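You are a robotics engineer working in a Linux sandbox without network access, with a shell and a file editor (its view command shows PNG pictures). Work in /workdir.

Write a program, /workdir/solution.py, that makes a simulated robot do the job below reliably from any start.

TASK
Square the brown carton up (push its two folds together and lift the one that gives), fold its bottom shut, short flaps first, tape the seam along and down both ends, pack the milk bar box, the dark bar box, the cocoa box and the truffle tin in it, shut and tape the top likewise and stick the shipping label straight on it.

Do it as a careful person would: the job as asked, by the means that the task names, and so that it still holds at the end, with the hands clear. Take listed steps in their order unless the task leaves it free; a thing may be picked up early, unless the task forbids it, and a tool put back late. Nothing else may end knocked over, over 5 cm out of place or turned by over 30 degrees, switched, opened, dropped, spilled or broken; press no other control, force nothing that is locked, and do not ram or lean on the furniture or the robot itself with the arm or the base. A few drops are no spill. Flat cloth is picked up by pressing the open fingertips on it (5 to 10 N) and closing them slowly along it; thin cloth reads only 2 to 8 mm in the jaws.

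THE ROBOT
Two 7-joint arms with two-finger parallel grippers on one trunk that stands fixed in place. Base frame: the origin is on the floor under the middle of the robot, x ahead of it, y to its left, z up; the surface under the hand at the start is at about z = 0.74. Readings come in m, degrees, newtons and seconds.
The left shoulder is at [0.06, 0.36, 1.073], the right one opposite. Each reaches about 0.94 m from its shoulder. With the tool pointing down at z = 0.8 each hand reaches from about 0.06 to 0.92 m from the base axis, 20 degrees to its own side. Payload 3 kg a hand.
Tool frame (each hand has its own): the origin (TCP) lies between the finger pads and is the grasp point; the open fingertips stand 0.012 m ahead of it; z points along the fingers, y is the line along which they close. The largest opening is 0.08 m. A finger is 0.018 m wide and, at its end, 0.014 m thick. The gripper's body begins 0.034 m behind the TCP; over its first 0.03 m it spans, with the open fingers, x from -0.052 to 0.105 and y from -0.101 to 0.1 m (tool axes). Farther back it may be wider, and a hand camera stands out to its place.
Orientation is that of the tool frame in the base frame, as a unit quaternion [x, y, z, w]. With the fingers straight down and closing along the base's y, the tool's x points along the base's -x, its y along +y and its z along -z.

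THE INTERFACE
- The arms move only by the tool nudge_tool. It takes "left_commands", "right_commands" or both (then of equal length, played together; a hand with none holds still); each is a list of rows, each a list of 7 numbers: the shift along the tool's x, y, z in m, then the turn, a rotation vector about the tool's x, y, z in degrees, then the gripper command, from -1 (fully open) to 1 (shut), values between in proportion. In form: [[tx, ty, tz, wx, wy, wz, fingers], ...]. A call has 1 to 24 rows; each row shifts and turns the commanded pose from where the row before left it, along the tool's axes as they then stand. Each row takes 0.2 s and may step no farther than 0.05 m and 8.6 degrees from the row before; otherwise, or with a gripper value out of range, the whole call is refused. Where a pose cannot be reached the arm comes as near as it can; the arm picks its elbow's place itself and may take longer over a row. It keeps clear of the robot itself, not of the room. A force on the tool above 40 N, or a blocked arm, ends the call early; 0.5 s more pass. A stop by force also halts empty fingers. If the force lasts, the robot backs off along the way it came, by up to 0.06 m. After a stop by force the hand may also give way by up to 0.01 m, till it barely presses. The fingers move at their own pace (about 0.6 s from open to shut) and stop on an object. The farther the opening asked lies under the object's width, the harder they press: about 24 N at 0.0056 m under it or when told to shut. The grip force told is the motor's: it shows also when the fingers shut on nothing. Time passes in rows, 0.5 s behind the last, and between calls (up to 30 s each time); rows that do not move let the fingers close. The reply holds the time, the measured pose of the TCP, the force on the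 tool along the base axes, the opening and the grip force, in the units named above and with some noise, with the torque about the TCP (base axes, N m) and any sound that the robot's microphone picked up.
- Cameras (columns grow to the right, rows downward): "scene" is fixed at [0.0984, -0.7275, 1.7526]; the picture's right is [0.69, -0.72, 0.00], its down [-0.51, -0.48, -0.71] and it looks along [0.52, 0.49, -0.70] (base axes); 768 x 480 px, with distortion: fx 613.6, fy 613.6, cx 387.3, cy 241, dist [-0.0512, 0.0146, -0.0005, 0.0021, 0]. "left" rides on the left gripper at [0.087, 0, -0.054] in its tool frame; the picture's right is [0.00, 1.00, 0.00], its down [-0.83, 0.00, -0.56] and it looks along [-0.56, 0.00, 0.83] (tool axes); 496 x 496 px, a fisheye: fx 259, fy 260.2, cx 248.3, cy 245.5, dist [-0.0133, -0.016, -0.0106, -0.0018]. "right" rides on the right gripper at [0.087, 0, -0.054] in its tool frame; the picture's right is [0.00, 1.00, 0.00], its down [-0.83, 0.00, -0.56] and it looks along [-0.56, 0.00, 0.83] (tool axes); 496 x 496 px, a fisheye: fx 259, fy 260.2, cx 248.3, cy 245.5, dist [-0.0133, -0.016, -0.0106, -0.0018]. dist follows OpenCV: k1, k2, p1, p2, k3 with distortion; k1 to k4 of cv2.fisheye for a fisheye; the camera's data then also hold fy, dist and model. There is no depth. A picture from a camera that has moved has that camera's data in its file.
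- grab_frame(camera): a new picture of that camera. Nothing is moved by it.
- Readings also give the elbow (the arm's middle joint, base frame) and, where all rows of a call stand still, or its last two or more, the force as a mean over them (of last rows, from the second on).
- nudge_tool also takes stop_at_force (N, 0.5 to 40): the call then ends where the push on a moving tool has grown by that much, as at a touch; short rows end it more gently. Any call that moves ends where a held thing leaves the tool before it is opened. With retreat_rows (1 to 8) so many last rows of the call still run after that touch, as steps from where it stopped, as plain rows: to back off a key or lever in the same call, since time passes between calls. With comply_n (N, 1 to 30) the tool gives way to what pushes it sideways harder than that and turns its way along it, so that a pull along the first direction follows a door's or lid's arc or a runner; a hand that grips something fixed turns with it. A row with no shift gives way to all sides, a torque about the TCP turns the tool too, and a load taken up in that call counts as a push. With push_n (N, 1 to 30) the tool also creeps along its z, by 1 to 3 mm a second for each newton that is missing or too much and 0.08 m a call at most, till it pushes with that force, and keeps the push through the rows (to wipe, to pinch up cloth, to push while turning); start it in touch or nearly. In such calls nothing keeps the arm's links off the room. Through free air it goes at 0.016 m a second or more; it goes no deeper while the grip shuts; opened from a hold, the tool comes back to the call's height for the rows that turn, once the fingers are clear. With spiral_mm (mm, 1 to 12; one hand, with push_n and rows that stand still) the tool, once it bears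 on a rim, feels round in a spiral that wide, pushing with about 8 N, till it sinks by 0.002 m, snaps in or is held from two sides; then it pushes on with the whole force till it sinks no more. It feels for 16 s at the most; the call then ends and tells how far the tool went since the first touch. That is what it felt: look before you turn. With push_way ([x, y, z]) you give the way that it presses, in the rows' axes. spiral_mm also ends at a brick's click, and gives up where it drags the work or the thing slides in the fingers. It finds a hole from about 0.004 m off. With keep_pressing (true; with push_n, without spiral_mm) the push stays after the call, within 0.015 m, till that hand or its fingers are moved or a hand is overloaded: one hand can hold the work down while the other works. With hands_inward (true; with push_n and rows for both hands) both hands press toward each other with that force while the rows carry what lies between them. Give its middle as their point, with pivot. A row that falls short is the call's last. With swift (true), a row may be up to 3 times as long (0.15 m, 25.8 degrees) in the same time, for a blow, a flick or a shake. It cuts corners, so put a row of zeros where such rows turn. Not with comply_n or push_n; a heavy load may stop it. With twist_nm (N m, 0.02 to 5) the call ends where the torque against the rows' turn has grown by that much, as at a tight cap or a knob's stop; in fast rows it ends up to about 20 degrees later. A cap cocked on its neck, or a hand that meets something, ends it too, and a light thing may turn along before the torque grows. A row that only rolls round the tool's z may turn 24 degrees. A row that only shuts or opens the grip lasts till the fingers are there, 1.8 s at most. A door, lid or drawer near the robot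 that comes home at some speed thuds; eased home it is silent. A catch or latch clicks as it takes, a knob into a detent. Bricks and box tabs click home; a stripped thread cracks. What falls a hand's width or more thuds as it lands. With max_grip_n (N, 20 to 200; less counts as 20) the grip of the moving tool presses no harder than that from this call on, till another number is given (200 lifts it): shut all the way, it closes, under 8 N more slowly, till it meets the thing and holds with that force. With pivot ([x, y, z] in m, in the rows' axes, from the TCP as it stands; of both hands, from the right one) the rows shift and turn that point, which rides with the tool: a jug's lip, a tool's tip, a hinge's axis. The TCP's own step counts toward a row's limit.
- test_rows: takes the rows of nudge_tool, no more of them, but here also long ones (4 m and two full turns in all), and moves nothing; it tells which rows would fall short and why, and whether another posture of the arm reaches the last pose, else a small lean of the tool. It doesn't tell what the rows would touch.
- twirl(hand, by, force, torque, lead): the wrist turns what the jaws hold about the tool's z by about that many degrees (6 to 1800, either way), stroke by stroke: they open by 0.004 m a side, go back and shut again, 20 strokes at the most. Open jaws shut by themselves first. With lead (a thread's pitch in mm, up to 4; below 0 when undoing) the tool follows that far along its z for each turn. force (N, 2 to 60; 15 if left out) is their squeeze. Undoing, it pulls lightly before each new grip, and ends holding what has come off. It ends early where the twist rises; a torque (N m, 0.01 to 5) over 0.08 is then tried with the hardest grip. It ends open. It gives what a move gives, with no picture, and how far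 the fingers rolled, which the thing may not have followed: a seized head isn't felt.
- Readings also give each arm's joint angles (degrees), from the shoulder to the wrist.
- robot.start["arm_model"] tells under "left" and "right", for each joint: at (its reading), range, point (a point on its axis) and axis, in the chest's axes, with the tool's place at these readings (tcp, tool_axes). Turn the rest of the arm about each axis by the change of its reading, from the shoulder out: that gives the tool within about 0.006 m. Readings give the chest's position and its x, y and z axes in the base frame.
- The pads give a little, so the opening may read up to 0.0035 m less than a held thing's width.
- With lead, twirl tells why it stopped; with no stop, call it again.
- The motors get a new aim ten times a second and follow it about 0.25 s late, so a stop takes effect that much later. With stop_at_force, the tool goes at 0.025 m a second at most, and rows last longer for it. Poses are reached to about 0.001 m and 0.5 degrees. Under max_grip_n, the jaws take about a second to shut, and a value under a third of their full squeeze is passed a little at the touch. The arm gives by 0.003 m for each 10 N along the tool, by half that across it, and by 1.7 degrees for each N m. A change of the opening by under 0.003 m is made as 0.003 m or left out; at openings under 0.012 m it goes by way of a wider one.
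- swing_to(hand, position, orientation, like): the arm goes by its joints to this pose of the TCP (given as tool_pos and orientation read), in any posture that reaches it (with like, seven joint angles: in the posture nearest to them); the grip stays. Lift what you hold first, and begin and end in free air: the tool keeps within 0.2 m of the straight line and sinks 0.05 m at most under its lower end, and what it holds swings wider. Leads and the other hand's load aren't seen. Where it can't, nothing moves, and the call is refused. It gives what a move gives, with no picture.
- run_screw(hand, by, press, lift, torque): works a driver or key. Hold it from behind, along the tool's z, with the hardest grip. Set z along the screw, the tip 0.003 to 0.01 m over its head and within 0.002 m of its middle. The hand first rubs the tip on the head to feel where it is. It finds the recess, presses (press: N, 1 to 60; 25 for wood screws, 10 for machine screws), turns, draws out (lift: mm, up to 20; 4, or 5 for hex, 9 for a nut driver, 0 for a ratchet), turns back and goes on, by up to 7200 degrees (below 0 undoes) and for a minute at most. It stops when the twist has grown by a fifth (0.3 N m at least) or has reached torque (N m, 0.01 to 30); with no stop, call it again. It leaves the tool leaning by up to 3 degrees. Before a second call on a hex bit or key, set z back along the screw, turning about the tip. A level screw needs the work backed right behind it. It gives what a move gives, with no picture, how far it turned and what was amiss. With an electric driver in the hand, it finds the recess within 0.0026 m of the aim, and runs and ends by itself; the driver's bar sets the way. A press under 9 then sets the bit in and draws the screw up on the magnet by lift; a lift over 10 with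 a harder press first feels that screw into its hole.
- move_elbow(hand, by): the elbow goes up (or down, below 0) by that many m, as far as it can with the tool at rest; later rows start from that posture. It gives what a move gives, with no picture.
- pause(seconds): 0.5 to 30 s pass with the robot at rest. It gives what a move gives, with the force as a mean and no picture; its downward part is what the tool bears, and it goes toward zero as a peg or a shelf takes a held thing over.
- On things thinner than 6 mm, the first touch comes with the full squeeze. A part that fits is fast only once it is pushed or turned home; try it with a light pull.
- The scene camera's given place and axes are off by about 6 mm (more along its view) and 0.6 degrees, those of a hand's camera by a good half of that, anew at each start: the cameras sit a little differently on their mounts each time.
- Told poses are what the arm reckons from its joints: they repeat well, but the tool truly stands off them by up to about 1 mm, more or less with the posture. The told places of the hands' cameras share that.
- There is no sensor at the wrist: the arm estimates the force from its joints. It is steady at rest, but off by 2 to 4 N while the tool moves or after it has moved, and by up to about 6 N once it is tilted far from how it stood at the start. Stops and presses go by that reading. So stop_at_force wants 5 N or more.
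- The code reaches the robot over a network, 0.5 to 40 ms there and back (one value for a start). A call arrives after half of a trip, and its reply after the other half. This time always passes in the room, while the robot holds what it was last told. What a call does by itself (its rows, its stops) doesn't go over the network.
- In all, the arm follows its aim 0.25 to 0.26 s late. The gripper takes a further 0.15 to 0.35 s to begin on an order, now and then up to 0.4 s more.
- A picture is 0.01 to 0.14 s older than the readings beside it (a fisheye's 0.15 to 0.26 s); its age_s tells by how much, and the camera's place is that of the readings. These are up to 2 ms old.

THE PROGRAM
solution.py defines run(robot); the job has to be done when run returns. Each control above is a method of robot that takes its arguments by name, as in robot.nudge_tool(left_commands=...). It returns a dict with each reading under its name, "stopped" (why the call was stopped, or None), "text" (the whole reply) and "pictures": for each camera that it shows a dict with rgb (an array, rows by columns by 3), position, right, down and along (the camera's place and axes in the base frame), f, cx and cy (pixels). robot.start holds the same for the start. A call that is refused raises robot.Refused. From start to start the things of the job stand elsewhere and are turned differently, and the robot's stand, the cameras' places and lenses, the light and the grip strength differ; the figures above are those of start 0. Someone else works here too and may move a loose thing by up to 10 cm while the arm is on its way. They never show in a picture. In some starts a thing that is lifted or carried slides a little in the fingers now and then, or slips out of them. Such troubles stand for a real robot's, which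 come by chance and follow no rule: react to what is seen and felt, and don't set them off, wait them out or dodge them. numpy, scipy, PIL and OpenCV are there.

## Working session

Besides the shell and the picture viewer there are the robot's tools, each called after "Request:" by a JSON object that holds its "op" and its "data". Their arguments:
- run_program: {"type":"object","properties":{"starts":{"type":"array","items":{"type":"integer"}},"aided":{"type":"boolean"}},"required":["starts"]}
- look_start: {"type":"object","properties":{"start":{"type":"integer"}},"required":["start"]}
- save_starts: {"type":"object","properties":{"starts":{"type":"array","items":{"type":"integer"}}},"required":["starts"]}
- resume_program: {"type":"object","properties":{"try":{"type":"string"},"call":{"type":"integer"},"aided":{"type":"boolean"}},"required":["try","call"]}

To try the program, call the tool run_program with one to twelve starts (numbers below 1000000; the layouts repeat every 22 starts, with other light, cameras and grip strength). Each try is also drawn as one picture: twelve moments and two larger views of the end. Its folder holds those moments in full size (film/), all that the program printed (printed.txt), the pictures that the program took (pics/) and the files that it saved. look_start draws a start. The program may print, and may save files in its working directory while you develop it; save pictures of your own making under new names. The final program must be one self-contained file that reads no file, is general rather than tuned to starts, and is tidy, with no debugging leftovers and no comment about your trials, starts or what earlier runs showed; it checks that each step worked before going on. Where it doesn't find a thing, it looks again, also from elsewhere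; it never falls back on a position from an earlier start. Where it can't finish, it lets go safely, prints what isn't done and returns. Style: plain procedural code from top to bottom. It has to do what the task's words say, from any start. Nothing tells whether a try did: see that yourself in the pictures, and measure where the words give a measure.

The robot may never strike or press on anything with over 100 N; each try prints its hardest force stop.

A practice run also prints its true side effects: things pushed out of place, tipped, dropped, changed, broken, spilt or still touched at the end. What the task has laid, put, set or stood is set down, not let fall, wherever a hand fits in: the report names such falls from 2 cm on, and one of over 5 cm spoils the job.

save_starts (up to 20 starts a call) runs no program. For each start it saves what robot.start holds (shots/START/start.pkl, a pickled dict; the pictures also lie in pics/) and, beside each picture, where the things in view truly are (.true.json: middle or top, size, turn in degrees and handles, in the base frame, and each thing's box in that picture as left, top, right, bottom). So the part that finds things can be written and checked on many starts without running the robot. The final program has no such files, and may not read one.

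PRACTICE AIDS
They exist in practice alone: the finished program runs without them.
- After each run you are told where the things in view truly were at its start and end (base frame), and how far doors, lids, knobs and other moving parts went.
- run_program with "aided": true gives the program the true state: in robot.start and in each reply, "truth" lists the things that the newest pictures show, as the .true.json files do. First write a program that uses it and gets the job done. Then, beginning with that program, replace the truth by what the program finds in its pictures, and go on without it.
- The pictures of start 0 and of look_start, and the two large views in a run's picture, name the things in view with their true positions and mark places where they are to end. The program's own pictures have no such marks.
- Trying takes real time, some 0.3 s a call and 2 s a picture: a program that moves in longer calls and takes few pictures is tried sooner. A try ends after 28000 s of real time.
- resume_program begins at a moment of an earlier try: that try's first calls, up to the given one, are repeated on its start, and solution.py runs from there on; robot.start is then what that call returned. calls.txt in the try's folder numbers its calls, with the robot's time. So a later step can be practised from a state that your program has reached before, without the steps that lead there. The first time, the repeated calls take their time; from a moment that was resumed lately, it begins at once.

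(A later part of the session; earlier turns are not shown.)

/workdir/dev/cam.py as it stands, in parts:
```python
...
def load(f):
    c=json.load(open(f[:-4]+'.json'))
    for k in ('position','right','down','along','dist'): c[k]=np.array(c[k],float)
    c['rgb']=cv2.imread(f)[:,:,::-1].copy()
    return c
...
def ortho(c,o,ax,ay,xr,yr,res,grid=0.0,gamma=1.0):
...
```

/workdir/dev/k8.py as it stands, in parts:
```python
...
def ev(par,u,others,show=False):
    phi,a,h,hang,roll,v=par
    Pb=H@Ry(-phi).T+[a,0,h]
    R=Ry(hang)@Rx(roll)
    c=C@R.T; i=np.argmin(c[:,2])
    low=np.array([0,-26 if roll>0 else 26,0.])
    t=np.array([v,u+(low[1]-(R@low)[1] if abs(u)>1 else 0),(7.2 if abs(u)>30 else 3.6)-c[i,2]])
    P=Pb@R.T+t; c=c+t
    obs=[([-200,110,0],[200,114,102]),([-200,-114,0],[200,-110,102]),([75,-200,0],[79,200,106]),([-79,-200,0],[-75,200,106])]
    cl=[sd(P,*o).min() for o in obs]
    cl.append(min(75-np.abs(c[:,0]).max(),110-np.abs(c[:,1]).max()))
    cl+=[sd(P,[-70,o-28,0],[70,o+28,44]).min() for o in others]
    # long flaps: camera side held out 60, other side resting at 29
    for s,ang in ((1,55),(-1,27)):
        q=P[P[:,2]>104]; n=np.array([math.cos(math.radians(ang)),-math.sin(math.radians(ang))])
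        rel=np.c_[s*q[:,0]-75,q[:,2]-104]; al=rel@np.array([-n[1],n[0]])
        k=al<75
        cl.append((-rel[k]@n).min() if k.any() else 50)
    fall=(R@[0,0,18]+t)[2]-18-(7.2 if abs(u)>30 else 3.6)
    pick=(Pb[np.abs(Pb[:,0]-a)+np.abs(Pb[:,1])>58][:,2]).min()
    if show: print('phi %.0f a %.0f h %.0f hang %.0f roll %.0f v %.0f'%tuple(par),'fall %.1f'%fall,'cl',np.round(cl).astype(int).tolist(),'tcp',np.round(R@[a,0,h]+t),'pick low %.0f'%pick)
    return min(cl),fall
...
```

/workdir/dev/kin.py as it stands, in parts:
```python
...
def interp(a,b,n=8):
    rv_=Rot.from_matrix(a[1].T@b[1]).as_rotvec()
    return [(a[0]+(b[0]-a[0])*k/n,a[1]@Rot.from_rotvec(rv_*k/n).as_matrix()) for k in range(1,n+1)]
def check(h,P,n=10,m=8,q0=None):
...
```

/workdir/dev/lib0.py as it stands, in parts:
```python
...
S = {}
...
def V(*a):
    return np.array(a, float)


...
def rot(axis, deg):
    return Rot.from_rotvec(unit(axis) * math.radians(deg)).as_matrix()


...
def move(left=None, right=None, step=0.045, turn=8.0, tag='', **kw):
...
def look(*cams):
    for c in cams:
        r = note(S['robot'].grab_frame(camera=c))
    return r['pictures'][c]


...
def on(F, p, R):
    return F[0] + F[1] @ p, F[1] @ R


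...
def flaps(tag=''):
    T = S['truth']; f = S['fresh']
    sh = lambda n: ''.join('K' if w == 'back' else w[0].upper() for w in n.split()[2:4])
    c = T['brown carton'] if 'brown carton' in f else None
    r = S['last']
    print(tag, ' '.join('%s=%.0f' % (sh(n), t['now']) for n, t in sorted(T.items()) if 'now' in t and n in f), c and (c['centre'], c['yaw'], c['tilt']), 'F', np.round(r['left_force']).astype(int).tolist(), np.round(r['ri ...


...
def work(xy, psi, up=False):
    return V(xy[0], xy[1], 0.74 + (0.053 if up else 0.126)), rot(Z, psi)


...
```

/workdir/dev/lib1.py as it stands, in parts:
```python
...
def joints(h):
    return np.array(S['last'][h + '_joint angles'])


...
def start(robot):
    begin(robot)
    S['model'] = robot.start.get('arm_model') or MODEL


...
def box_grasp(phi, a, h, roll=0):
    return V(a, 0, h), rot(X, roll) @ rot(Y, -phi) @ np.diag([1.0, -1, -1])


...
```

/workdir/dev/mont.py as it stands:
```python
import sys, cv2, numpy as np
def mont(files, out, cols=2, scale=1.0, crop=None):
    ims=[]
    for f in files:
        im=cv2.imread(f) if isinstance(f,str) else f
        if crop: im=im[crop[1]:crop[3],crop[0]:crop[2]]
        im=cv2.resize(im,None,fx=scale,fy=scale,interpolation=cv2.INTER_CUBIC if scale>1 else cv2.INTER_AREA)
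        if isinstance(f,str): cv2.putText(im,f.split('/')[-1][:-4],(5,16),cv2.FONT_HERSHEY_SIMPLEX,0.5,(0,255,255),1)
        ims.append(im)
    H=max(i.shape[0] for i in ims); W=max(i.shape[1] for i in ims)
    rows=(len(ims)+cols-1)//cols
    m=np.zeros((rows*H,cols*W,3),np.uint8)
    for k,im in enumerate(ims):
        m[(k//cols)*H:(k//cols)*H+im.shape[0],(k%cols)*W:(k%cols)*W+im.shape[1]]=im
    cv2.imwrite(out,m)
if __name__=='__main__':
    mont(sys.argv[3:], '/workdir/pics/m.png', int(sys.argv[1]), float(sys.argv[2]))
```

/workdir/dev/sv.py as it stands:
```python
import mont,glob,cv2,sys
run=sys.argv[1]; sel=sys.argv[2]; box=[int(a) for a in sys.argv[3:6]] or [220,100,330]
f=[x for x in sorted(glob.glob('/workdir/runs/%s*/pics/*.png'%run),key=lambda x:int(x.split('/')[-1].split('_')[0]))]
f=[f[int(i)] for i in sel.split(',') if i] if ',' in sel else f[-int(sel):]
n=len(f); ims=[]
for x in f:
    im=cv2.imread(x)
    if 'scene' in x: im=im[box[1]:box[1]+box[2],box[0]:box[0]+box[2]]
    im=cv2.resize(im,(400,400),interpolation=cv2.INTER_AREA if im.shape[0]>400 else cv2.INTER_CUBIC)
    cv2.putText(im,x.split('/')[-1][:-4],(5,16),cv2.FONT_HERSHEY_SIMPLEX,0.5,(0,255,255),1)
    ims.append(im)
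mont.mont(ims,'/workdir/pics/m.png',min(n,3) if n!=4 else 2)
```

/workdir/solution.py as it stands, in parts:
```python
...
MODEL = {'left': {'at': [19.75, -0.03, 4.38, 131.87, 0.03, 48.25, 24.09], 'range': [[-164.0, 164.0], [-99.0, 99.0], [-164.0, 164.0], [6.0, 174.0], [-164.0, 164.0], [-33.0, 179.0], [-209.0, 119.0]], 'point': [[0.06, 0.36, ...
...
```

```bash
cd /workdir; head -34 runs/043_start11/printed.txt | grep -v "stops so far" | cut -c1-200; cd dev; python3 sv.py 043 -13,-12,-11, 200 130 300
```

```text
at t=360 |l 0.612 0.156 0.788 F[-5, 1, 35] g79.4 |r 0.599 -0.451 1.050 F[0, 0, -2] g50.2
grip t=362 |l 0.615 0.158 0.791 F[0, 2, 3] g0.0 |r 0.600 -0.450 1.050 F[0, 0, -1] g50.2
    >> stopped in row 1 (left hand): the force on the tool passed its limit at 42 N (the readings are from after the stop); the commanded pose is now the measured one
up t=363 |l 0.609 0.159 1.019 F[-1, 3, 0] g0.0 |r 0.600 -0.450 1.050 F[0, 0, 0] g50.2
over t=366 |l 0.655 -0.174 0.844 F[-1, 2, -1] g0.0 |r 0.600 -0.450 1.050 F[1, 0, -2] g50.2
 dp [ 4.3  2.1 21.1] dr [ 0.16 -1.54  0.02] F [-2.2  1.1  1.1] g 0.0/18 [] 
 KB=90 KT=-62 KW=93 FB=90 FT=-28 LB=90 LW=87 RB=90 RW=87 ([0.623, -0.276, 0.792], 165.0, 90) F [-2, 2, 1] [1, 0, -2] g 0.0 50.2
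grip t=370 |l 0.655 -0.174 0.834 F[-2, 2, 1] g67.8 |r 0.600 -0.450 1.050 F[1, 0, -2] g50.2
out t=371 |l 0.651 -0.173 1.021 F[-2, 2, 0] g67.8 |r 0.600 -0.450 1.050 F[2, -1, -1] g50.2
 KB=90 KT=-62 KW=93 FT=-28 LB=90 LT=-41 LW=87 RT=-40 RW=87 ([0.623, -0.276, 0.792], 165.0, 90) F [-2, 2, 0] [2, -1, -1] g 67.8 50.2
{'name': 'truffle tin', 'centre': [0.636, 0.137, 0.758], 'size': [0.057, 0.057, 0.037], 'yaw': -7.0, 'tilt': 0, 'foot_top_z': [0.74, 0.777]}
l t=374 |l 0.571 0.003 1.000 F[-2, 3, 2] g40.0 |r 0.600 -0.450 1.050 F[1, -1, 2] g50.2
travel right [-16, 1, 6, 120, 0, 58, -10] -> [-31, 38, 33, 79, 11, 85, -175] minz 1.017
swing t=379 |l 0.571 0.003 1.000 F[-2, 3, 2] g40.0 |r 0.715 -0.344 1.022 F[-2, 1, 0] g50.2
    q [-32.2, 38.6, 34.9, 78.6, 10.0, 85.4, -174.2]
in t=382 |l 0.599 -0.049 0.919 F[-2, 2, 3] g40.0 |r 0.691 -0.295 0.902 F[-2, -3, 8] g40.3
 KB=90 KT=-62 KW=93 FT=-56 LT=-41 LW=87 RB=90 RT=-40 RW=87 ([0.619, -0.214, 0.792], 169.0, 90) F [-2, 3, 2] [0, -2, 5] g 0.0 0.0
drag t=386 |l 0.649 -0.074 0.921 F[-3, 3, 1] g0.0 |r 0.723 -0.324 0.899 F[-2, 1, -1] g0.0
 dp [ 2.4  2.2 21. ] dr [ 0.35 -1.33 -0.06] F [-3.5  2.1  1.2] g 0.0/18 [] 
 dp [-0.3 -0.  -0.3] dr [ 0.08 -0.08  0.01] F [-2.6 -0.1 -1.1] g 0.0/16 [] 
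 KB=90 KT=-62 KW=93 FT=-31 LB=90 LT=-41 LW=87 RT=-40 RW=87 ([0.623, -0.224, 0.792], 174.0, 90) F [-3, 3, 1] [-2, 1, -1] g 0.0 0.0
open KB=90 KT=-62 KW=93 FT=-31 LT=-41 LW=87 RB=90 RT=-40 RW=87 ([0.623, -0.224, 0.792], 174.0, 90) F [-3, 3, 2] [-2, 2, -1] g 40.0 40.0
over t=390 |l 0.512 -0.142 0.968 F[0, 0, 0] g49.9 |r 0.855 -0.260 0.952 F[-1, 1, 0] g49.9
    >> right hand out of reach, approached as far as the arm can: row 6 (row 6: the arm is stretched; short by 0.005 m and 1.0 degrees)
```

View /workdir/pics/m.png

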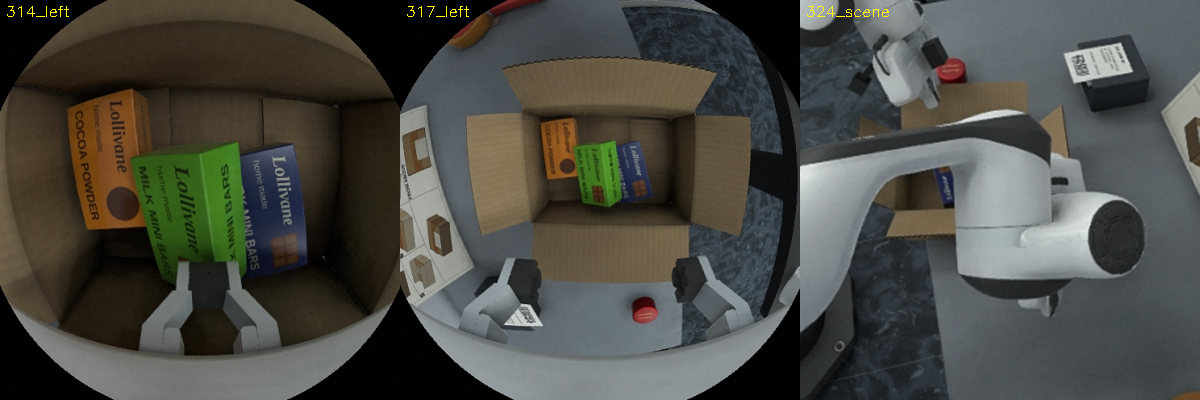

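```bash
cd /workdir; cat > dev/e36.py <<'E'

def run(robot):
    start(robot)
    F = work((0.6425, -0.1715), -14, True)
    g = box_grasp(18, 0, 0.031)
    p, R = on((V(0.608, 0.157, 0.74), rot(Z, -120)), *g)
    def rep(t):
        look('left'); a = S['truth']['truffle tin']['centre']; look('scene'); print(t, a, np.round(joints('left')), S['last']['left_tool_pos']); flaps()
    rep(0)
    move(left=[(V(p[0], p[1], 1.0), R)], tag='a'); rep(1)
    move(left=[(p + Z * 0.1, R, -1)], tag=None); rep(2)
    move(left=[(p + Z * 0.05, R, -1)], tag=None); rep(3)
    move(left=[(p + Z * 0.025, R, -1)], tag=None); rep(4)
E
cat dev/lib0.py dev/lib1.py dev/e36.py > solution.py
```

```text
(no output)
```

Request:
{"op": "resume_program", "data": {"try": "042_start11", "call": 246, "aided": true}}

```text
start 11: the program ran to its end; ended at 361 s after 14 calls; force stops 0; side effects: dark bar box was let fall 3 cm into its place; cocoa box was let fall 3 cm into its place; picture: runs/044_start11/film.png
truly, at the start (base frame, m): brown carton middle [0.724, -0.2, 0.742], turned -84.0 degrees; milk bar box middle [0.609, 0.029, 0.758], turned 110.0 degrees; brown carton inside top [0.679, -0.204, 0.818], turned -84.0 degrees; dark bar box middle [0.73, 0.03, 0.758], turned 166.0 degrees; cocoa box middle [0.711, 0.191, 0.758], turned 106.0 degrees; truffle tin middle [0.608, 0.157, 0.758], turned -12.0 degrees; shipping label middle [0.909, 0.049, 0.815], turned -90.0 degrees; brown carton back bottom flap middle [0.65, -0.358, 0.751], turned to 0.0 degrees (shut 90.0, open 0.0); brown carton back wall middle [0.739, -0.349, 0.751], turned to 178.0 degrees (shut 90.0, open 0.0); brown carton front bottom flap middle [0.635, -0.208, 0.742], turned to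 0.0 degrees (shut 90.0, open 0.0); brown carton left bottom flap middle [0.636, -0.173, 0.748], turned to 0.0 degrees (shut 90.0, open 0.0); brown carton left wall middle [0.72, -0.165, 0.748], turned to 2.0 degrees (shut 90.0, open 0.0); brown carton back top flap middle [0.827, -0.34, 0.751], turned to 0.0 degrees (shut 90.0, open 0.0); brown carton front top flap middle [0.812, -0.191, 0.742], turned to 0.0 degrees (shut 90.0, open 0.0); brown carton left top flap middle [0.805, -0.156, 0.748], turned to 0.0 degrees (shut 90.0, open 0.0); red tape gun middle [0.819, -0.595, 0.769], turned -14.0 degrees
truly, at the end (base frame, m): brown carton middle [0.623, -0.276, 0.792], turned 165.0 degrees; milk bar box middle [0.661, -0.19, 0.787], turned 84.0 degrees; dark bar box middle [0.612, -0.178, 0.765], turned 91.0 degrees; cocoa box middle [0.709, -0.24, 0.765], turned 82.0 degrees; truffle tin middle [0.648, 0.124, 0.758], turned -10.0 degrees; shipping label middle [0.909, 0.049, 0.815], turned -90.0 degrees; brown carton front top flap middle [0.619, -0.294, 0.877], turned to -28.0 degrees (shut 90.0, open 0.0); brown carton back top flap middle [0.664, -0.094, 0.861], turned to -62.2 degrees (shut 90.0, open 0.0); brown carton back wall middle [0.656, -0.126, 0.792], turned to 92.6 degrees (shut 90.0, open 0.0); brown carton back bottom flap middle [0.646, -0.163, 0.742], turned to 90.0 degrees (shut 90.0, open 0.0); brown carton left top flap middle [0.773, -0.235, 0.868], turned to -41.4 degrees (shut 90.0, open 0.0); brown carton right wall middle [0.531, -0.173, 0.792], turned to 87.4 degrees (shut 90.0, open 0.0); brown carton right bottom flap middle [0.569, -0.181, 0.745], turned to 89.7 degrees (shut 90.0, open 0.0); brown carton right top flap middle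 [0.507, -0.168, 0.868], turned to -40.5 degrees (shut 90.0, open 0.0); label feeder middle [0.935, 0.049, 0.777], turned -90.0 degrees; brown carton left wall middle [0.748, -0.229, 0.792], turned to 87.4 degrees (shut 90.0, open 0.0)
truly, parts that move: brown carton back bottom flap turns from 90 (shut) to 0 (open) degrees: 0 at the start, 0 to 90 on the way, 90 at the end; brown carton back wall turns from 90 (shut) to 0 (open) degrees: 178 at the start, 92.6 to 178 on the way, 92.6 at the end; brown carton front bottom flap turns from 90 (shut) to 0 (open) degrees: 0 at the start, 0 to 90 on the way, 90 at the end; brown carton left bottom flap turns from 90 (shut) to 0 (open) degrees: 0 at the start, 0 to 89.7 on the way, 89.7 at the end; brown carton left wall turns from 90 (shut) to 0 (open) degrees: 2 at the start, 2 to 87.4 on the way, 87.4 at the end; brown carton back top flap turns from 90 (shut) to 0 (open) degrees: 0 at the start, -62.2 to 0 on the way, -62.2 at the end; brown carton front top flap turns from 90 (shut) to 0 (open) degrees: 0 at the start, -28 to 0 on the way, -28 at the end; brown carton left top flap turns from 90 (shut) to 0 (open) degrees: 0 at the start, -41.4 to 0 on the way, -41.4 at the end
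0 [0.608, 0.157, 0.758] [ 53.  51. -23.  55.  25.  73. 120.] [0.6519, -0.1613, 0.9992]
 KB=90 KT=-62 KW=93 FT=-28 LB=90 LT=-41 LW=87 RB=90 RT=-40 RW=87 ([0.623, -0.276, 0.792], 165.0, 90) F [-1, 2, 0] [1, 0, 0] g 61.8 50.2
a t=358 |l 0.608 0.158 1.000 F[-1, 1, 1] g61.8 |r 0.600 -0.450 1.050 F[0, -1, -1] g50.2
    >> stops so far: 4, the hardest at 41 N
1 [0.608, 0.157, 0.758] [ 42.  14. -28. 112.  27.  63.  60.] [0.6078, 0.1578, 1.0004]
 KT=-62 KW=93 FB=90 FT=-28 LB=90 LT=-41 LW=87 RT=-40 RW=87 ([0.623, -0.276, 0.792], 165.0, 90) F [-1, 1, 1] [0, -1, -1] g 61.8 50.2
2 [0.608, 0.157, 0.758] [ 40.  27. -25. 115.  38.  52.  50.] [0.6078, 0.1577, 0.8717]
 KB=90 KT=-62 KW=93 FT=-28 LT=-41 LW=87 RB=90 RT=-40 RW=87 ([0.623, -0.276, 0.792], 165.0, 90) F [-2, 3, 0] [0, 0, 0] g 79.7 50.2
3 [0.636, 0.134, 0.758] [ 38.  33. -22. 114.  42.  48.  47.] [0.6082, 0.1574, 0.8217]
 KB=90 KT=-62 KW=93 FT=-28 LT=-41 LW=87 RB=90 RT=-40 RW=87 ([0.623, -0.276, 0.792], 165.0, 90) F [-1, 2, 1] [-1, -1, 0] g 79.7 50.2
4 [0.648, 0.124, 0.758] [ 38.  36. -22. 113.  45.  46.  44.] [0.6078, 0.1577, 0.7968]
 KB=90 KT=-62 KW=93 FT=-28 LT=-41 LW=87 RB=90 RT=-40 RW=87 ([0.623, -0.276, 0.792], 165.0, 90) F [-2, 4, 1] [0, -1, 1] g 79.7 50.2
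```

```bash
cd /workdir
cd dev; sed -i 's/((1,55),(-1,27))/((1,38),(-1,38))/' k8.py; python3 - <<'E'
from k8 import *
for u,oth in ((62,[-62]),(0,[62,-62])):
    for hmax in (34,36):
        f=lambda p: (lambda r: -r[0]+5*max(0,r[1]-16.5))(ev(p,u,oth))
        r=differential_evolution(f,[(0,40),(-33,32),(18,hmax),(0,40),(0,30),(-25,25)],seed=1,maxiter=60,popsize=12,tol=1e-3,polish=False)
        print(u,hmax,end=' '); ev(r.x,u,oth,True)
E
cat cam.py; python3 - <<'E'
import sys; sys.path.insert(0,'/workdir/dev')
import cam,cv2,numpy as np,inspect
print(inspect.signature(cam.ortho))
E
```

```text
62 34 phi 29 a -21 h 34 hang 13 roll 18 v 16 fall 16.4 cl [6, 39, 19, 6, 6, 12, 6, 6] tcp [ 2. 50. 61.] pick low 28
62 36 phi 29 a -22 h 36 hang 13 roll 17 v 15 fall 16.4 cl [7, 42, 21, 7, 7, 17, 7, 7] tcp [ 1. 50. 63.] pick low 30
0 34 phi 35 a -33 h 34 hang 24 roll 0 v 11 fall 16.5 cl [9, 9, 25, 8, 8, 8, 8, 9, 9] tcp [-5. -0. 66.] pick low 30
0 36 phi 36 a -31 h 36 hang 23 roll 0 v 10 fall 16.5 cl [9, 9, 27, 9, 9, 9, 9, 10, 9] tcp [-4. -0. 67.] pick low 32
import json, numpy as np, cv2
def load(f):
    c=json.load(open(f[:-4]+'.json'))
    for k in ('position','right','down','along','dist'): c[k]=np.array(c[k],float)
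    c['rgb']=cv2.imread(f)[:,:,::-1].copy()
    return c
def project(c,P):
    d=np.asarray(P,float)-c['position']
    x,y,z=d@c['right'],d@c['down'],d@c['along']
    k=c['dist']
    if c['model']=='fisheye':
        r=np.hypot(x,y)+1e-12; t=np.arctan2(r,z); t2=t*t
        s=t*(1+t2*(k[0]+t2*(k[1]+t2*(k[2]+t2*k[3]))))/r
        u,v=x*s,y*s
        bad=t>1.25
    else:
        bad=z<0.02; z=np.maximum(z,0.02)
        a,b=x/z,y/z; r2=a*a+b*b; s=1+r2*(k[0]+r2*(k[1]+r2*k[4]))
        u=a*s+2*k[2]*a*b+k[3]*(r2+2*a*a); v=b*s+k[2]*(r2+2*b*b)+2*k[3]*a*b
        bad=bad|(r2>2)
    return np.stack([np.where(bad,-1e3,c['f']*u+c['cx']),np.where(bad,-1e3,c['fy']*v+c['cy'])],-1)
def ray(c,uv):
    uv=np.asarray(uv,float)
    u=(uv[...,0]-c['cx'])/c['f']; v=(uv[...,1]-c['cy'])/c['fy']; k=c['dist']
    if c['model']=='fisheye':
        r=np.hypot(u,v)+1e-12; t=r.copy()
        for _ in range(12):
            t2=t*t; t=np.minimum(r/(1+t2*(k[0]+t2*(k[1]+t2*(k[2]+t2*k[3])))),1.4)
        x,y,z=np.sin(t)*u/r,np.sin(t)*v/r,np.cos(t)
    else:
        a,b=u.copy(),v.copy()
        for _ in range(10):
            r2=a*a+b*b; s=1+r2*(k[0]+r2*(k[1]+r2*k[4]))
            a,b=(u-2*k[2]*a*b-k[3]*(r2+2*a*a))/s,(v-k[2]*(r2+2*b*b)-2*k[3]*a*b)/s
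        n=np.sqrt(a*a+b*b+1); x,y,z=a/n,b/n,1/n
    return x[...,None]*c['right']+y[...,None]*c['down']+z[...,None]*c['along']
def hit(c,uv,p0,n=(0,0,1)):
    d=ray(c,uv); n=np.array(n,float)
    t=((np.asarray(p0)-c['position'])@n)/(d@n)
    return c['position']+d*t[...,None]
def ortho(c,o,ax,ay,xr,yr,res,grid=0.0,gamma=1.0):
    xs=np.arange(xr[0],xr[1],res); ys=np.arange(yr[1],yr[0],-res)
    P=np.asarray(o)+xs[None,:,None]*np.asarray(ax)+ys[:,None,None]*np.asarray(ay)
    uv=project(c,P).astype(np.float32)
    im=cv2.remap(c['rgb'],uv[...,0],uv[...,1],cv2.INTER_CUBIC)[:,:,::-1].copy()
    im=(255*(im/255.)**gamma).astype(np.uint8)
    if grid:
        ov=im.copy()
        for x in np.arange(np.ceil(xr[0]/grid),xr[1]/grid)*grid:
            u=int(round((x-xr[0])/res)); cv2.line(ov,(u,0),(u,im.shape[0]),(255,255,0),1)
            cv2.putText(im,'%d'%round(x*1000),(u+1,12),cv2.FONT_HERSHEY_SIMPLEX,0.4,(0,255,255),1);cv2.putText(ov,'%d'%round(x*1000),(u+1,12),cv2.FONT_HERSHEY_SIMPLEX,0.4,(0,255,255),1)
        for y in np.arange(np.ceil(yr[0]/grid),yr[1]/grid)*grid:
            v=int(round((yr[1]-y)/res)); cv2.line(ov,(0,v),(im.shape[1],v),(255,255,0),1)
            cv2.putText(im,'%d'%round(y*1000),(1,v-2),cv2.FONT_HERSHEY_SIMPLEX,0.4,(0,255,255),1);cv2.putText(ov,'%d'%round(y*1000),(1,v-2),cv2.FONT_HERSHEY_SIMPLEX,0.4,(0,255,255),1)
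        im=cv2.addWeighted(im,0.7,ov,0.3,0)
    return im
def tri(cs,uvs):
    A=np.zeros((3,3));b=np.zeros(3)
    for c,uv in zip(cs,uvs):
        d=ray(c,np.array(uv,float)); Q=np.eye(3)-np.outer(d,d); A+=Q; b+=Q@c['position']
    return np.linalg.solve(A,b)
(c, o, ax, ay, xr, yr, res, grid=0.0, gamma=1.0)
```

```bash
cd /workdir/dev; python3 - <<'E'
import cam,cv2,numpy as np
tiles=[]
for s in (0,2,4,6,8,11,14,16):
    c=cam.load('/workdir/shots/%d/pics/000_left.png'%s)
    im=cam.ortho(c,(0,0,0.74),(0,-1,0),(1,0,0),(-0.8,0.2),(0.4,1.2),0.0026,grid=0.1,gamma=0.8)
    cv2.putText(im,str(s),(340,300),0,0.7,(0,0,255),2); tiles.append(im)
cv2.imwrite('/workdir/pics/m.png',np.vstack([np.hstack(tiles[:4]),np.hstack(tiles[4:])]))
E
```

```text
(no output)
```

View /workdir/pics/m.png

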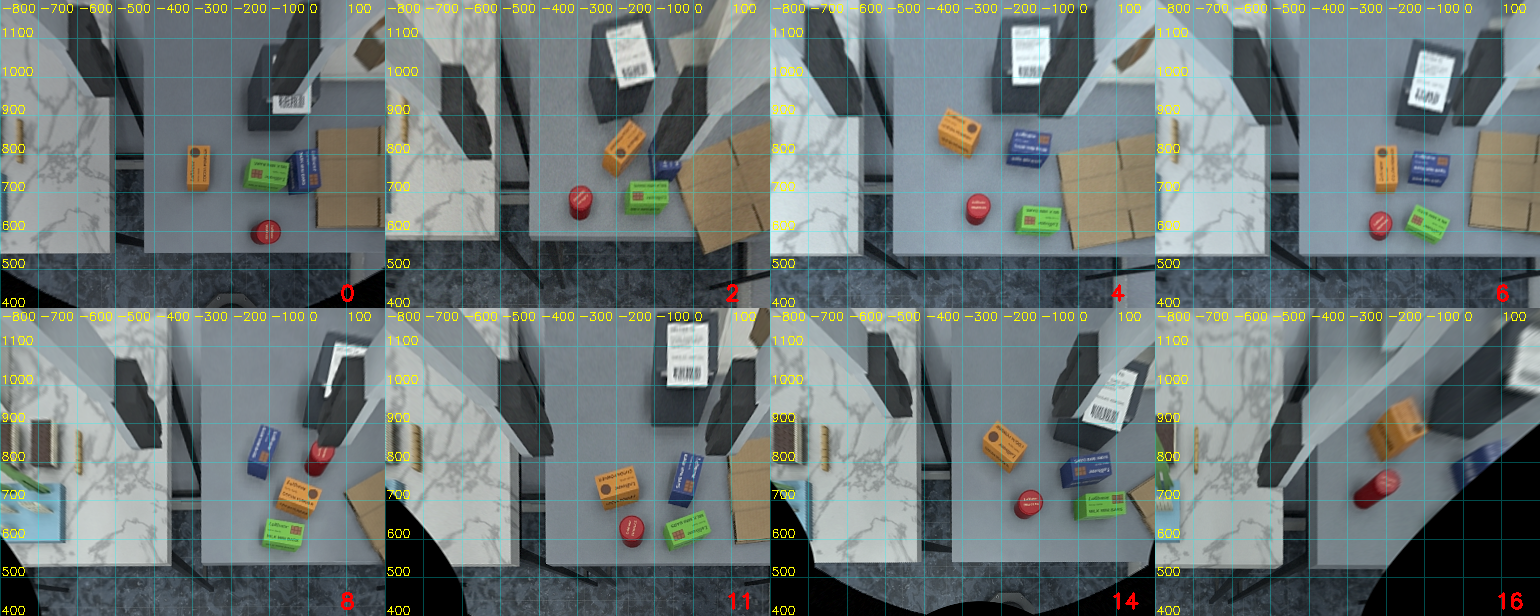

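```bash
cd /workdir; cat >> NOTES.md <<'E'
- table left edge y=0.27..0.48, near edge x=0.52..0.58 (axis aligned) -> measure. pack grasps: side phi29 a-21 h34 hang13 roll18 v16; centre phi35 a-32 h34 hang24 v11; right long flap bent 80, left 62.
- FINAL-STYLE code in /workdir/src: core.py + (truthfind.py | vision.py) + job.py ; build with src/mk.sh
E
mkdir -p src; cat > src/core.py <<'E'
"""Erect a flat carton, tape its bottom, pack four goods, tape its top and label it."""
import math
import re

import cv2
import numpy as np
from scipy.optimize import least_squares
from scipy.spatial.transform import Rotation

X, Y, Z = np.eye(3)
HANDS = ('left', 'right')
TABLE = 0.74
S = {}  # what is known of the robot and of the things on the table


class Trouble(Exception):
    """A step did not go as planned."""


# ---------------------------------------------------------------- poses: (place, axes)

def vec(*a):
    return np.array(a, float)


def unit(v):
    return v / np.linalg.norm(v, axis=-1, keepdims=True)


def sin(deg):
    return math.sin(math.radians(deg))


def cos(deg):
    return math.cos(math.radians(deg))


def rot(axis, deg):
    K = np.array([[0, -axis[2], axis[1]], [axis[2], 0, -axis[0]], [-axis[1], axis[0], 0]])
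    return np.eye(3) + sin(deg) * K + (1 - cos(deg)) * K @ K


def turn_between(A, B):
    """Rotation vector in degrees, in A's axes, that turns A into B."""
    return np.degrees(Rotation.from_matrix(A.T @ B).as_rotvec())


def axes(z, y):
    z = unit(z)
    y = unit(y - z * (y @ z))
    return np.column_stack([np.cross(y, z), y, z])


def on(frame, pose):
    return frame[0] + frame[1] @ pose[0], frame[1] @ pose[1]


def shifted(pose, by):
    return pose[0] + by, pose[1]


def backed(pose, by):
    return shifted(pose, -by * pose[1][:, 2])


def at_height(pose, z):
    return vec(pose[0][0], pose[0][1], z), pose[1]


def upright(place, z=TABLE):
    """The frame of a thing at place = (x, y, yaw)."""
    return vec(place[0], place[1], z), rot(Z, place[2])


def blend(a, b, k):
    turn = Rotation.from_rotvec(np.radians(turn_between(a[1], b[1])) * k).as_matrix()
    return a[0] + (b[0] - a[0]) * k, a[1] @ turn


def span(a, b, step):
    return np.linspace(a, b, math.ceil(abs(b - a) / step) + 1)


# ---------------------------------------------------------------- the arms' kinematics

def forward(hand, q):
    """The tool's pose, and the joints' points and axes, at the joint angles q."""
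    model = S['model'][hand]
    R, t, points, lines = np.eye(3), S['chest'], [], []
    for angle, point, axis in zip(q - model['at'], model['point'], unit(model['axis'])):
        points.append(R @ point + t)
        lines.append(R @ axis)
        turn = rot(axis, angle)
        t, R = t + R @ (point - turn @ point), R @ turn
    return (R @ model['tcp'] + t, R @ model['tool_axes'].T), np.array(points), np.array(lines)


def solve(hand, pose, seed):
    """Joint angles near the seed that reach the pose with room to spare, or None."""
    low, high = S['model'][hand]['range'].T + vec(5, 5, 5, 22, 5, 5, 12) * vec(1, -1)[:, None]
    high[3] += 16
    q = np.clip(seed, low, high)
    for _ in range(40):
        (p, R), points, lines = forward(hand, q)
        miss = np.r_[pose[0] - p, 0.3 * Rotation.from_matrix(pose[1] @ R.T).as_rotvec()]
        if np.linalg.norm(miss) < 5e-4:
            return q
        J = np.vstack([np.cross(lines, p - points).T, 0.3 * lines.T])
        for _ in range(2):
            dq = np.degrees(J.T @ np.linalg.solve(J @ J.T + 2e-4 * np.eye(6), miss))
            J = J * ~((dq < 0) & (q <= low) | (dq > 0) & (q >= high))
        q = np.clip(q + dq * min(1, 20 / (np.abs(dq).max() + 1e-9)), low, high)
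    return None


def posture(hand, pose):
    """The most natural joint angles for a hand that points roughly down, or None."""
    reach = pose[0] - S['chest'] - S['model'][hand]['point'][0]
    bearing = math.degrees(math.atan2(reach[1], reach[0]))
    roll = math.degrees(math.atan2(-pose[1][1, 0], -pose[1][0, 0])) - bearing
    roll = (roll + 225) % 360 - 225
    return solve(hand, pose, vec(-bearing, 30, 0, 100, 0, 55, roll))


# ---------------------------------------------------------------- moving

def call(name, **arguments):
    """Use one of the robot's controls and note what it tells."""
    try:
        reply = getattr(S['robot'], name)(**arguments)
    except S['robot'].Refused as refusal:
        raise Trouble('%s was refused: %s' % (name, refusal))
    note(reply)
    return reply


def note(reply):
    S['reply'] = reply
    S['heard'] += ' '.join(re.findall(r'heard:.*', reply['text']))
    for hand in HANDS:
        if hand + '_tool_pos' in reply:
            S['at'][hand] = vec(*reply[hand + '_tool_pos']), Rotation.from_quat(reply[hand + '_orientation']).as_matrix()
    log_reply(reply)  # DEV


def reading(hand, name):
    return np.array(S['reply']['%s_%s' % (hand, name)])


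def go(left=None, right=None, step=0.045, turn=8.0, touch=None):
    """Lead the hands through their lists of poses, in step with each other.

    With touch (N) the move ends at such a contact; the result tells whether it ran to its end."""
    ways = {hand: [S['aim'][hand]] + list(way) for hand, way in zip(HANDS, (left, right)) if way}
    stations = []
    for leg in zip(*[zip(way, way[1:]) for way in ways.values()]):
        count = max(max(np.linalg.norm(b[0] - a[0]) / step, np.linalg.norm(turn_between(a[1], b[1])) / turn) for a, b in leg)
        count = max(1, math.ceil(count - 1e-6))
        stations += [{hand: blend(a, b, (i + 1) / count) for hand, (a, b) in zip(ways, leg)} for i in range(count)]
    while stations:
        rows = {}
        for hand in ways:
            poses = [S['aim'][hand]] + [station[hand] for station in stations[:24]]
            jaws = float(np.clip(1 - S['jaws'][hand] / 0.04, -1, 1))
            rows[hand + '_commands'] = [[*map(float, a[1].T @ (b[0] - a[0])), *map(float, turn_between(a[1], b[1])), jaws]
                                        for a, b in zip(poses, poses[1:])]
        reply = call('nudge_tool', **rows, **({'stop_at_force': touch} if touch else {}))
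        short = re.search(r'out of reach.*?row (\d+)', reply['text'])
        if not reply['stopped'] and not short:
            S['aim'].update(stations[:24][-1])
            stations = stations[24:]
            continue
        S['aim'].update({hand: S['at'][hand] for hand in ways})
        if reply['stopped']:
            if touch and not short:
                return False
            raise Trouble('a move was stopped: %s' % reply['stopped'])
        row = int(short.group(1))
        if max(np.linalg.norm(stations[row - 1][hand][0] - S['at'][hand][0]) for hand in ways) > 0.012:
            raise Trouble('a pose is out of reach')
        rest = {hand: [station[hand] for station in stations[row:]] for hand in ways}
        return go(**rest, step=step, turn=turn, touch=touch) if stations[row:] else True
    return True


def go_one(hand, *way, **options):
    return go(**{hand: way}, **options)


def go_both(*pairs, **options):
    return go([pair[0] for pair in pairs], [pair[1] for pair in pairs], **options)


def set_jaws(**openings):
    """Open or shut the named hands' jaws where they stand."""
    S['jaws'].update(openings)
    go(**{hand: [S['aim'][hand]] * 4 for hand in openings})


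def travel(hand, pose, like=None):
    """Go straight through free air to a pose, turning the way round that the wrist allows."""
    goal = posture(hand, pose) if like is None else solve(hand, pose, vec(*like))
    if goal is None:
        raise Trouble('the %s arm cannot reach a pose' % hand)
    q, p = reading(hand, 'joint angles'), S['aim'][hand][0]
    shares = np.linspace(0, 1, 2 + int(np.abs(goal - q).max() / 20))[1:-1]
    go_one(hand, *[(p + (pose[0] - p) * k, forward(hand, q + (goal - q) * k)[0][1]) for k in shares], pose)
    if np.abs(goal - reading(hand, 'joint angles')).max() > 25:
        reply = call('swing_to', hand=hand, position=pose[0].tolist(), like=goal.tolist(),
                     orientation=Rotation.from_matrix(pose[1]).as_quat().tolist())
        if reply['stopped']:
            S['aim'][hand] = S['at'][hand]
            raise Trouble('a swing was stopped: %s' % reply['stopped'])


def camera_pose(target, bearing, tilt, distance):
    """The tool's pose that has its camera look at the target along a bearing, tilted up from straight down."""
    level = rot(Z, bearing)
    along = level @ vec(sin(tilt), 0, -cos(tilt))
    R = axes(along, level @ Y) @ axes(vec(-0.56, 0, 0.83), Y).T
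    return target - along * distance - R @ vec(0.087, 0, -0.054), R
E
cat > src/devlog.py <<'E'

np.set_printoptions(precision=3, suppress=True, linewidth=170)
TRUTH = {}


def log_reply(r):
    for t in r.get('truth', []) or []:
        TRUTH[t['name']] = dict(t, t=r['time_s'])
    S['calls'] = S.get('calls', 0) + 1
    for l in r['text'].split('\n'):
        if 'out of reach' in l or l.startswith('stopped') or ('heard' in l and 'rip' not in l):
            print('   #%d >> %s' % (S['calls'] - 1, l[:150]))
    for h in HANDS:
        if h + '_joint angles' in r and 'model' in S:
            q = np.array(r[h + '_joint angles']); rg = S['model'][h]['range']
            m = np.minimum(q - rg[:, 0], rg[:, 1] - q)
            key = (h, int(np.argmin(m)), S.get('phase'))
            if m.min() < 6 and key not in S.setdefault('warned', set()):
                S['warned'].add(key); print('   #%d LIMIT' % (S['calls'] - 1), h, np.round(q).astype(int).tolist())


def log(*a):
    print('#%d' % (S['calls'] - 1), *a)


def tflaps():
    t = S['reply']['time_s']
    sh = lambda n: ''.join('K' if w == 'back' else w[0].upper() for w in n.split()[2:4])
    return ' '.join('%s=%.0f' % (sh(n), v['now']) for n, v in sorted(TRUTH.items()) if 'now' in v and t - v['t'] < 3 and 'KW' != sh(n) != 'RW')


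def dev(h, R=np.eye(3)):
    p, Q = S['aim'][h]
    return 'dp%s dr%s F%s g%.1f/%.0f' % (np.round(R.T @ (S['at'][h][0] - p) * 1000, 1), np.round(R.T @ Q @ turn_between(Q, S['at'][h][1]), 1), np.round(R.T @ reading(h, 'force')).astype(int), reading(h, 'finger_gap') * 1e3, reading(h, 'finger_force'))
E
cat > src/truthfind.py <<'E'


def picture(hand):
    return call('grab_frame', camera=hand)['pictures'][hand]


def calibrate(views):
    pass


def find_edges(view):
    return 0.575, 0.27


def find_flat(views):
    t = TRUTH['brown carton']
    return vec(*t['centre'][:2], t['yaw'] + 90)


def find_lying(views, guess):
    t = TRUTH['brown carton']
    return vec(*t['centre'][:2], t['yaw'] + 90), TRUTH['brown carton left wall']['now']


def find_box(views, guess):
    t, k = TRUTH['brown carton'], TRUTH['brown carton back wall']
    c = (vec(*t['centre']) + vec(*k['centre'])) / 2
    log('carton', c, t['yaw'], t['tilt'], tflaps())
    return dict(guess, place=vec(c[0], c[1], (t['yaw'] + 90) % 180 - 90), a=180 - k['now'])


def find_good(views, name, guess=None):
    t = TRUTH[name]
    return vec(*t['centre'][:2], t['yaw'])


def find_gun(views, guess=None):
    t = TRUTH['red tape gun']
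    return vec(*t['centre'][:2], t['yaw'])


def find_label(views, guess=None):
    t = TRUTH['shipping label']
    return vec(*t['centre'][:2], (t['yaw'] + 180) % 180 - 90)
E
cat > src/job.py <<'E'


# ---------------------------------------------------------------- the carton
# Its frame lies amid the walls: x along the long walls away from the robot, y to the left, z toward
# the flaps that are worked on. A flap's angle is 0 when it goes on straight from its wall, 90 when shut.

FLAT_PLACE = vec(0.655, -0.215, 0)
LYING_PLACE = vec(0.68, -0.22, 30)
STANDING_PLACE = vec(0.67, -0.215, -45)
SHUT_PLACE = vec(0.685, -0.2, -18)
TURNED_PLACE = vec(0.65, -0.19, -5)
PACK_PLACE = vec(0.635, -0.16, -25)
CLEAR_HEIGHT = 0.1


def box_frame(place=None, raised=0.0):
    box = S['box']
    return upright(box['place'] if place is None else place, TABLE + (0.053 if box['floored'] else 0.126) + raised)


def lying_frame(place, a):
    R = rot(Z, place[2]) @ np.column_stack([-Y, Z, -X])
    return vec(place[0], place[1], TABLE) + R @ vec(0.075 * cos(a), 0.0036 + 0.075 * sin(a), 0), R


def hinge(side):
    """The middle of the hinge of the flap on the wall whose outward normal is side."""
    return side * 0.112 + Z * 0.047 if side[0] else side * 0.0767 + Z * 0.051


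def watch_pose(hand, target):
    return camera_pose(target, -45 if hand == 'left' else 45, 42, 0.45)


def rise(*hands):
    """Take the hands straight up, above the carton."""
    top = TABLE + S['ceiling'] + 0.06
    go(**{hand: [at_height(S['aim'][hand], max(top, S['aim'][hand][0][2]))] for hand in hands})


def watch(target):
    """Both hands withdraw and look at the target from their own sides."""
    rise(*HANDS)
    S['jaws'].update(left=0.08, right=0.08)
    for hand in HANDS:
        travel(hand, watch_pose(hand, target))
    return [picture(hand) for hand in HANDS]


def look_at_box(**expected):
    S['box'].update(expected)
    S['box'] = find_box(watch(box_frame()[0]), S['box'])


def approach(pair, opening):
    """Both hands go above their poses."""
    top = TABLE + S['ceiling'] + 0.04
    S['jaws'].update(left=opening, right=opening)
    for hand, pose in reversed(list(zip(HANDS, pair))):
        travel(hand, at_height(pose, max(top, pose[0][2])))


# ---------------------------------------------------------------- squaring the carton up

def place_flat():
    """Slide the flat carton, under the right hand's fingertips, to where both hands reach its folds."""
    def press(place, height):
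        return on(upright(place), (vec(0, -0.075, 0.012 + height), axes(-Z, Y)))

    for _ in range(5):
        flat = find_flat(watch(vec(0.7, -0.27, TABLE + 0.05)))
        log('flat', flat)  # DEV
        miss = np.abs(flat - FLAT_PLACE)
        if miss[:2].max() < 0.01 and miss[2] < 4:
            return flat
        travel('right', press(flat, 0.12))
        go_one('right', press(flat, 0.025))
        go_one('right', press(flat, 0.0), touch=6)
        height = S['at']['right'][0][2] - TABLE - 0.012 - 0.003
        go_one('right', press(flat, height), press(FLAT_PLACE, height), step=0.01, turn=2)
    raise Trouble('the flat carton could not be slid into place')


def fold_poses(place, a, rock=0.0, apart=0.0, below=0.012, raised=0.0):
    """Fingers against the two folds of the lying carton, opened to the angle a and rocked on its corner."""
    board = 0.0036
    corner = vec(-0.11, board * max(cos(rock), cos(a - rock) if rock > 17 else 0))
    left = corner + 0.22 * vec(cos(rock), sin(rock))
    right = corner + 0.15 * vec(-cos(a - rock), sin(a - rock))
    out = board * max(sin(a - rock), sin(rock)) + apart + 0.009
    frame = upright(place, TABLE + raised)
    return [on(frame, (vec(0, left[0] + out, left[1] - board + 0.013), axes(-Z, X))),
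            on(frame, (vec(0, right[0] - out, max(0.001, right[1] - below) + 0.012), axes(-Z, -X)))]


def open_flat(flat, squeeze):
    """Push the two folds together, lift the one that gives and open the carton past square."""
    def popping(a):
        left, right = fold_poses(flat, a, apart=-np.interp(a, [8, 26], [squeeze, 0.002]), below=0.007)
        return shifted(left, -0.0007 * Z), right

    def low(apart):
        left, right = fold_poses(flat, 0, apart=apart)
        return shifted(left, -0.0007 * Z), shifted(right, 0.001 * Z)

    above = fold_poses(flat, 0, apart=0.012, raised=0.1)
    approach(above, 0.08)
    go_both(fold_poses(flat, 0, apart=0.012, raised=0.01))
    go_both(low(0.012), low(0), step=0.003)
    go_both(popping(2), step=0.002)
    go_both(*[popping(a) for a in span(2, 26, 1.1)])
    S['ceiling'] = 0.27
    go_both(*[fold_poses(flat, a, max(0, a - 47), -0.001) for a in span(26, 96, 3)])
    go_both(*[fold_poses(flat + (LYING_PLACE - flat) * k, 96, 49, -0.001, raised=0.003) for k in span(0, 1, 0.1)])
    go_both(*[fold_poses(LYING_PLACE, a, max(0, a - 49), -0.001) for a in span(96, 45, 3)])
    go_both(fold_poses(LYING_PLACE, 40, apart=0.015))
    S['ceiling'] = 0.14


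def flap_pinch(side, a, along, camera, lean=0, bend=0):
    """Jaws on the rim of the left (side 1) or right (-1) long flap, bent outward by bend."""
    B = rot(X, -side * bend)
    root = vec(side * 0.075 * cos(a) + along, side * 0.075 * sin(a), 0.051)
    return root + B @ vec(0, side * 0.0018, 0.063), B @ rot(Y, camera * lean) @ axes(-Z, -camera * Y)


def check_pinch(*hands):
    for hand in hands:
        if not 0.0012 < reading(hand, 'finger_gap') < 0.007:
            raise Trouble('the %s jaws missed the flap' % hand)


def stand_up(place, a):
    """Take the lying carton by its upper bottom flap and stand it on its top flaps."""
    start, end = lying_frame(place, a), upright(STANDING_PLACE, TABLE + 0.126)
    pinch = flap_pinch(1, a, -0.075 * cos(a), -1)
    entry = on(start, (pinch[0], rot(X, -12) @ pinch[1]))
    S['jaws']['right'] = 0.05
    travel('right', shifted(backed(entry, 0.07), 0.2 * Z), like=(-37, 27, 18, 151, 129, 82, -93))
    go_one('right', backed(entry, 0.06), entry, step=0.02)
    set_jaws(right=0)
    check_pinch('right')
    S['ceiling'] = 0.26
    way = []
    for k in span(0, 1, 0.067)[1:]:
        R = rot(Z, (STANDING_PLACE[2] + 90 - place[2]) * k) @ rot(start[1][:, 0], -90 * k) @ start[1]
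        height = 0.127 * sin(90 * k) + (0.075 * sin(a) + 0.004) * cos(90 * k) + 0.012
        way.append(on(at_height((start[0] + (end[0] - start[0]) * k, R), TABLE + height), pinch))
    go_one('right', *way)
    check_pinch('right')
    go_one('right', on(end, pinch), step=0.003)
    set_jaws(right=0.03)
    S['box'] = {'place': STANDING_PLACE, 'a': a + 9, 'floored': False, 'flaps': vec(0, 0, 0, 0)}


def long_pinches(frame, a, bends=(0, 0)):
    return [on(frame, flap_pinch(side, a, -side * 0.075, -side, 22, bend)) for side, bend in zip((1, -1), bends)]


def pinch_long_flaps():
    pair = long_pinches(box_frame(), S['box']['a'], -S['box']['flaps'][2:])
    approach([backed(pose, 0.05) for pose in pair], 0.04)
    go_both([backed(pose, 0.05) for pose in pair])
    go_both(pair, step=0.02)
    set_jaws(left=0, right=0)
    check_pinch(*HANDS)


def slide_by_flaps(place, a, bends=(0, 0), raised=0.0):
    start = S['box']['place']
    go_both(*[long_pinches(box_frame(start + (place - start) * k, raised), a, bends) for k in span(0, 1, 0.1)],
            long_pinches(box_frame(place), a, bends))
    S['box']['place'] = place


def splay_long_flaps(bends):
    """Bend the pinched flaps outward, so that they stay out of the way, and let go of them."""
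    frame, a = box_frame(), S['box']['a']
    start, rest = -S['box']['flaps'][2:], 0.556 * (bends - 10)
    go_both(*[long_pinches(frame, a, start + (bends - start) * k) for k in span(0, 1, 0.08)])
    go_both(*[long_pinches(frame, a, bends + (rest - bends) * k) for k in span(0, 1, 0.2)])
    S['box']['flaps'][2:] = -rest
    release_flaps()


def release_flaps():
    set_jaws(left=0.04, right=0.04)
    go_both([backed(S['aim'][hand], 0.05) for hand in HANDS])


def set_square():
    """Fold the walls past square, so that they spring back to it, and bring the carton to where it is shut."""
    pinch_long_flaps()
    frame = box_frame(raised=0.004)
    go_both(*[long_pinches(frame, a) for a in span(S['box']['a'], 135, 3)])
    call('pause', seconds=5)
    go_both(*[long_pinches(frame, a) for a in span(135, 89, 4)])
    S['box']['a'] = 89
    slide_by_flaps(SHUT_PLACE, 89, raised=0.004)
    check_pinch(*HANDS)
    splay_long_flaps(vec(62, 62))


# ---------------------------------------------------------------- folding the flaps

def flap_push(side, angle, lean, radius, out=0.0):
    """Fingers, leaning outward, against the outer face of a flap; while it hangs out farther, against its rim."""
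    along, normal = cos(angle) * Z - sin(angle) * side, cos(angle) * side + sin(angle) * Z
    z, x = -cos(lean) * Z - sin(lean) * side, cos(lean) * side - sin(lean) * Z
    if angle + lean < 0:
        tip = hinge(side) + 0.075 * along + 0.0018 * normal + 0.009 * x + (0.075 - radius) * z
    else:
        tip = hinge(side) + radius * along + normal * (0.0018 + 0.009 * abs(x @ normal))
    return on(box_frame(), (tip - 0.012 * z + out * side, axes(z, np.cross(z, x))))


def fold_short_flaps():
    """Both hands crease the short flaps well past shut, so that they stay low."""
    def pair(angle, out=0.0):
        radius = np.interp(angle, [30, 130], [0.06, 0.044])
        return [flap_push(-X, angle, np.interp(angle, [-20, 20], [10, 22]), radius, out), flap_push(X, angle, 0, radius, out)]

    start = min(S['box']['flaps'][:2].min(), -5)
    approach(pair(start, 0.012), 0.05)
    go_both(pair(start, 0.012), step=0.02)
    go_both(*[pair(angle) for angle in span(start, 135, 5)])
    go_both(*[pair(angle) for angle in span(135, 55, 10)])
    look_at_box(flaps=np.r_[65, 65, S['box']['flaps'][2:]])


def fold_long_flaps():
    """The right hand holds the short flaps down while the left folds its long flap; then the right folds its own."""
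    def push(side, angle, out=0.0):
        return flap_push(side, angle, np.interp(angle, [-10, 70], [10, 30]), np.interp(angle, [45, 120], [0.058, 0.03]), out)

    def hold(height):
        return on(box_frame(), (vec(0, -0.05, height + 0.012), axes(-Z, -X)))

    left, right = np.minimum(S['box']['flaps'][2:], -10)
    approach([push(Y, left, 0.015), hold(0.14)], 0.06)
    S['jaws']['right'] = 0.08
    go_both([push(Y, left, 0.015), hold(0.09)], step=0.02)
    go_one('right', hold(0.044), step=0.01)
    go_one('left', *[push(Y, angle) for angle in span(left, 90, 5)], shifted(push(Y, 90), -0.002 * Z))
    above = at_height(push(-Y, right, 0.025), hold(0.14)[0][2])
    go_one('right', hold(0.14), above, push(-Y, right, 0.025), step=0.03)
    go_one('right', *[push(-Y, angle) for angle in span(right, 90, 5)])
    call('pause', seconds=2)
    go_both(*[(push(Y, angle), push(-Y, angle)) for angle in span(90, 20, 10)])
    look_at_box(flaps=vec(75, 75, 48, 48))


# ---------------------------------------------------------------- taping
# The gun's frame: x toward its nose, y toward the roll's side, z along the roller's axle.

GUN_GRASP = vec(-0.037, -0.016, 0.002), axes(vec(sin(16), 0, -cos(16)), Y)
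GUN_POSTURE = (-10, 32, 9, 93, 85, 61, 46)
CORNER = 0.012 * math.pi / 2
SEAM = 0.2272


def gun_grasp(place):
    return on(upright(place, TABLE + 0.029), GUN_GRASP)


def take_gun():
    S['jaws']['right'] = 0.06
    for _ in range(4):
        grasp = gun_grasp(S['gun'])
        travel('right', at_height(backed(grasp, 0.12), max(S['aim']['right'][0][2], TABLE + 0.15)))
        go_one('right', backed(grasp, 0.12), backed(grasp, 0.05))
        seen = find_gun([picture('right')], S['gun'])
        moved, S['gun'] = np.abs(seen - S['gun']), seen
        if moved[:2].max() < 0.008 and moved[2] < 4:
            grasp = gun_grasp(seen)
            if go_one('right', backed(grasp, 0.04), grasp, touch=10):
                set_jaws(right=0)
                log('gun grip', dev('right'))  # DEV
                if 0.017 < reading('right', 'finger_gap') < 0.026:
                    go_one('right', shifted(grasp, 0.03 * Z), step=0.01)
                    go_one('right', shifted(grasp, 0.15 * Z), step=0.02)
                    return
                set_jaws(right=0.06)
        go_one('right', backed(S['aim']['right'], 0.06))
    raise Trouble('the tape gun could not be taken')


def lay_gun(place):
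    grasp = gun_grasp(place)
    travel('right', shifted(grasp, 0.25 * Z))
    go_one('right', shifted(grasp, 0.025 * Z), step=0.03)
    go_one('right', shifted(grasp, -0.001 * Z), step=0.004)
    set_jaws(right=0.06)
    go_one('right', backed(grasp, 0.1))
    S['gun'] = place


def roller_pose(run, slope, press):
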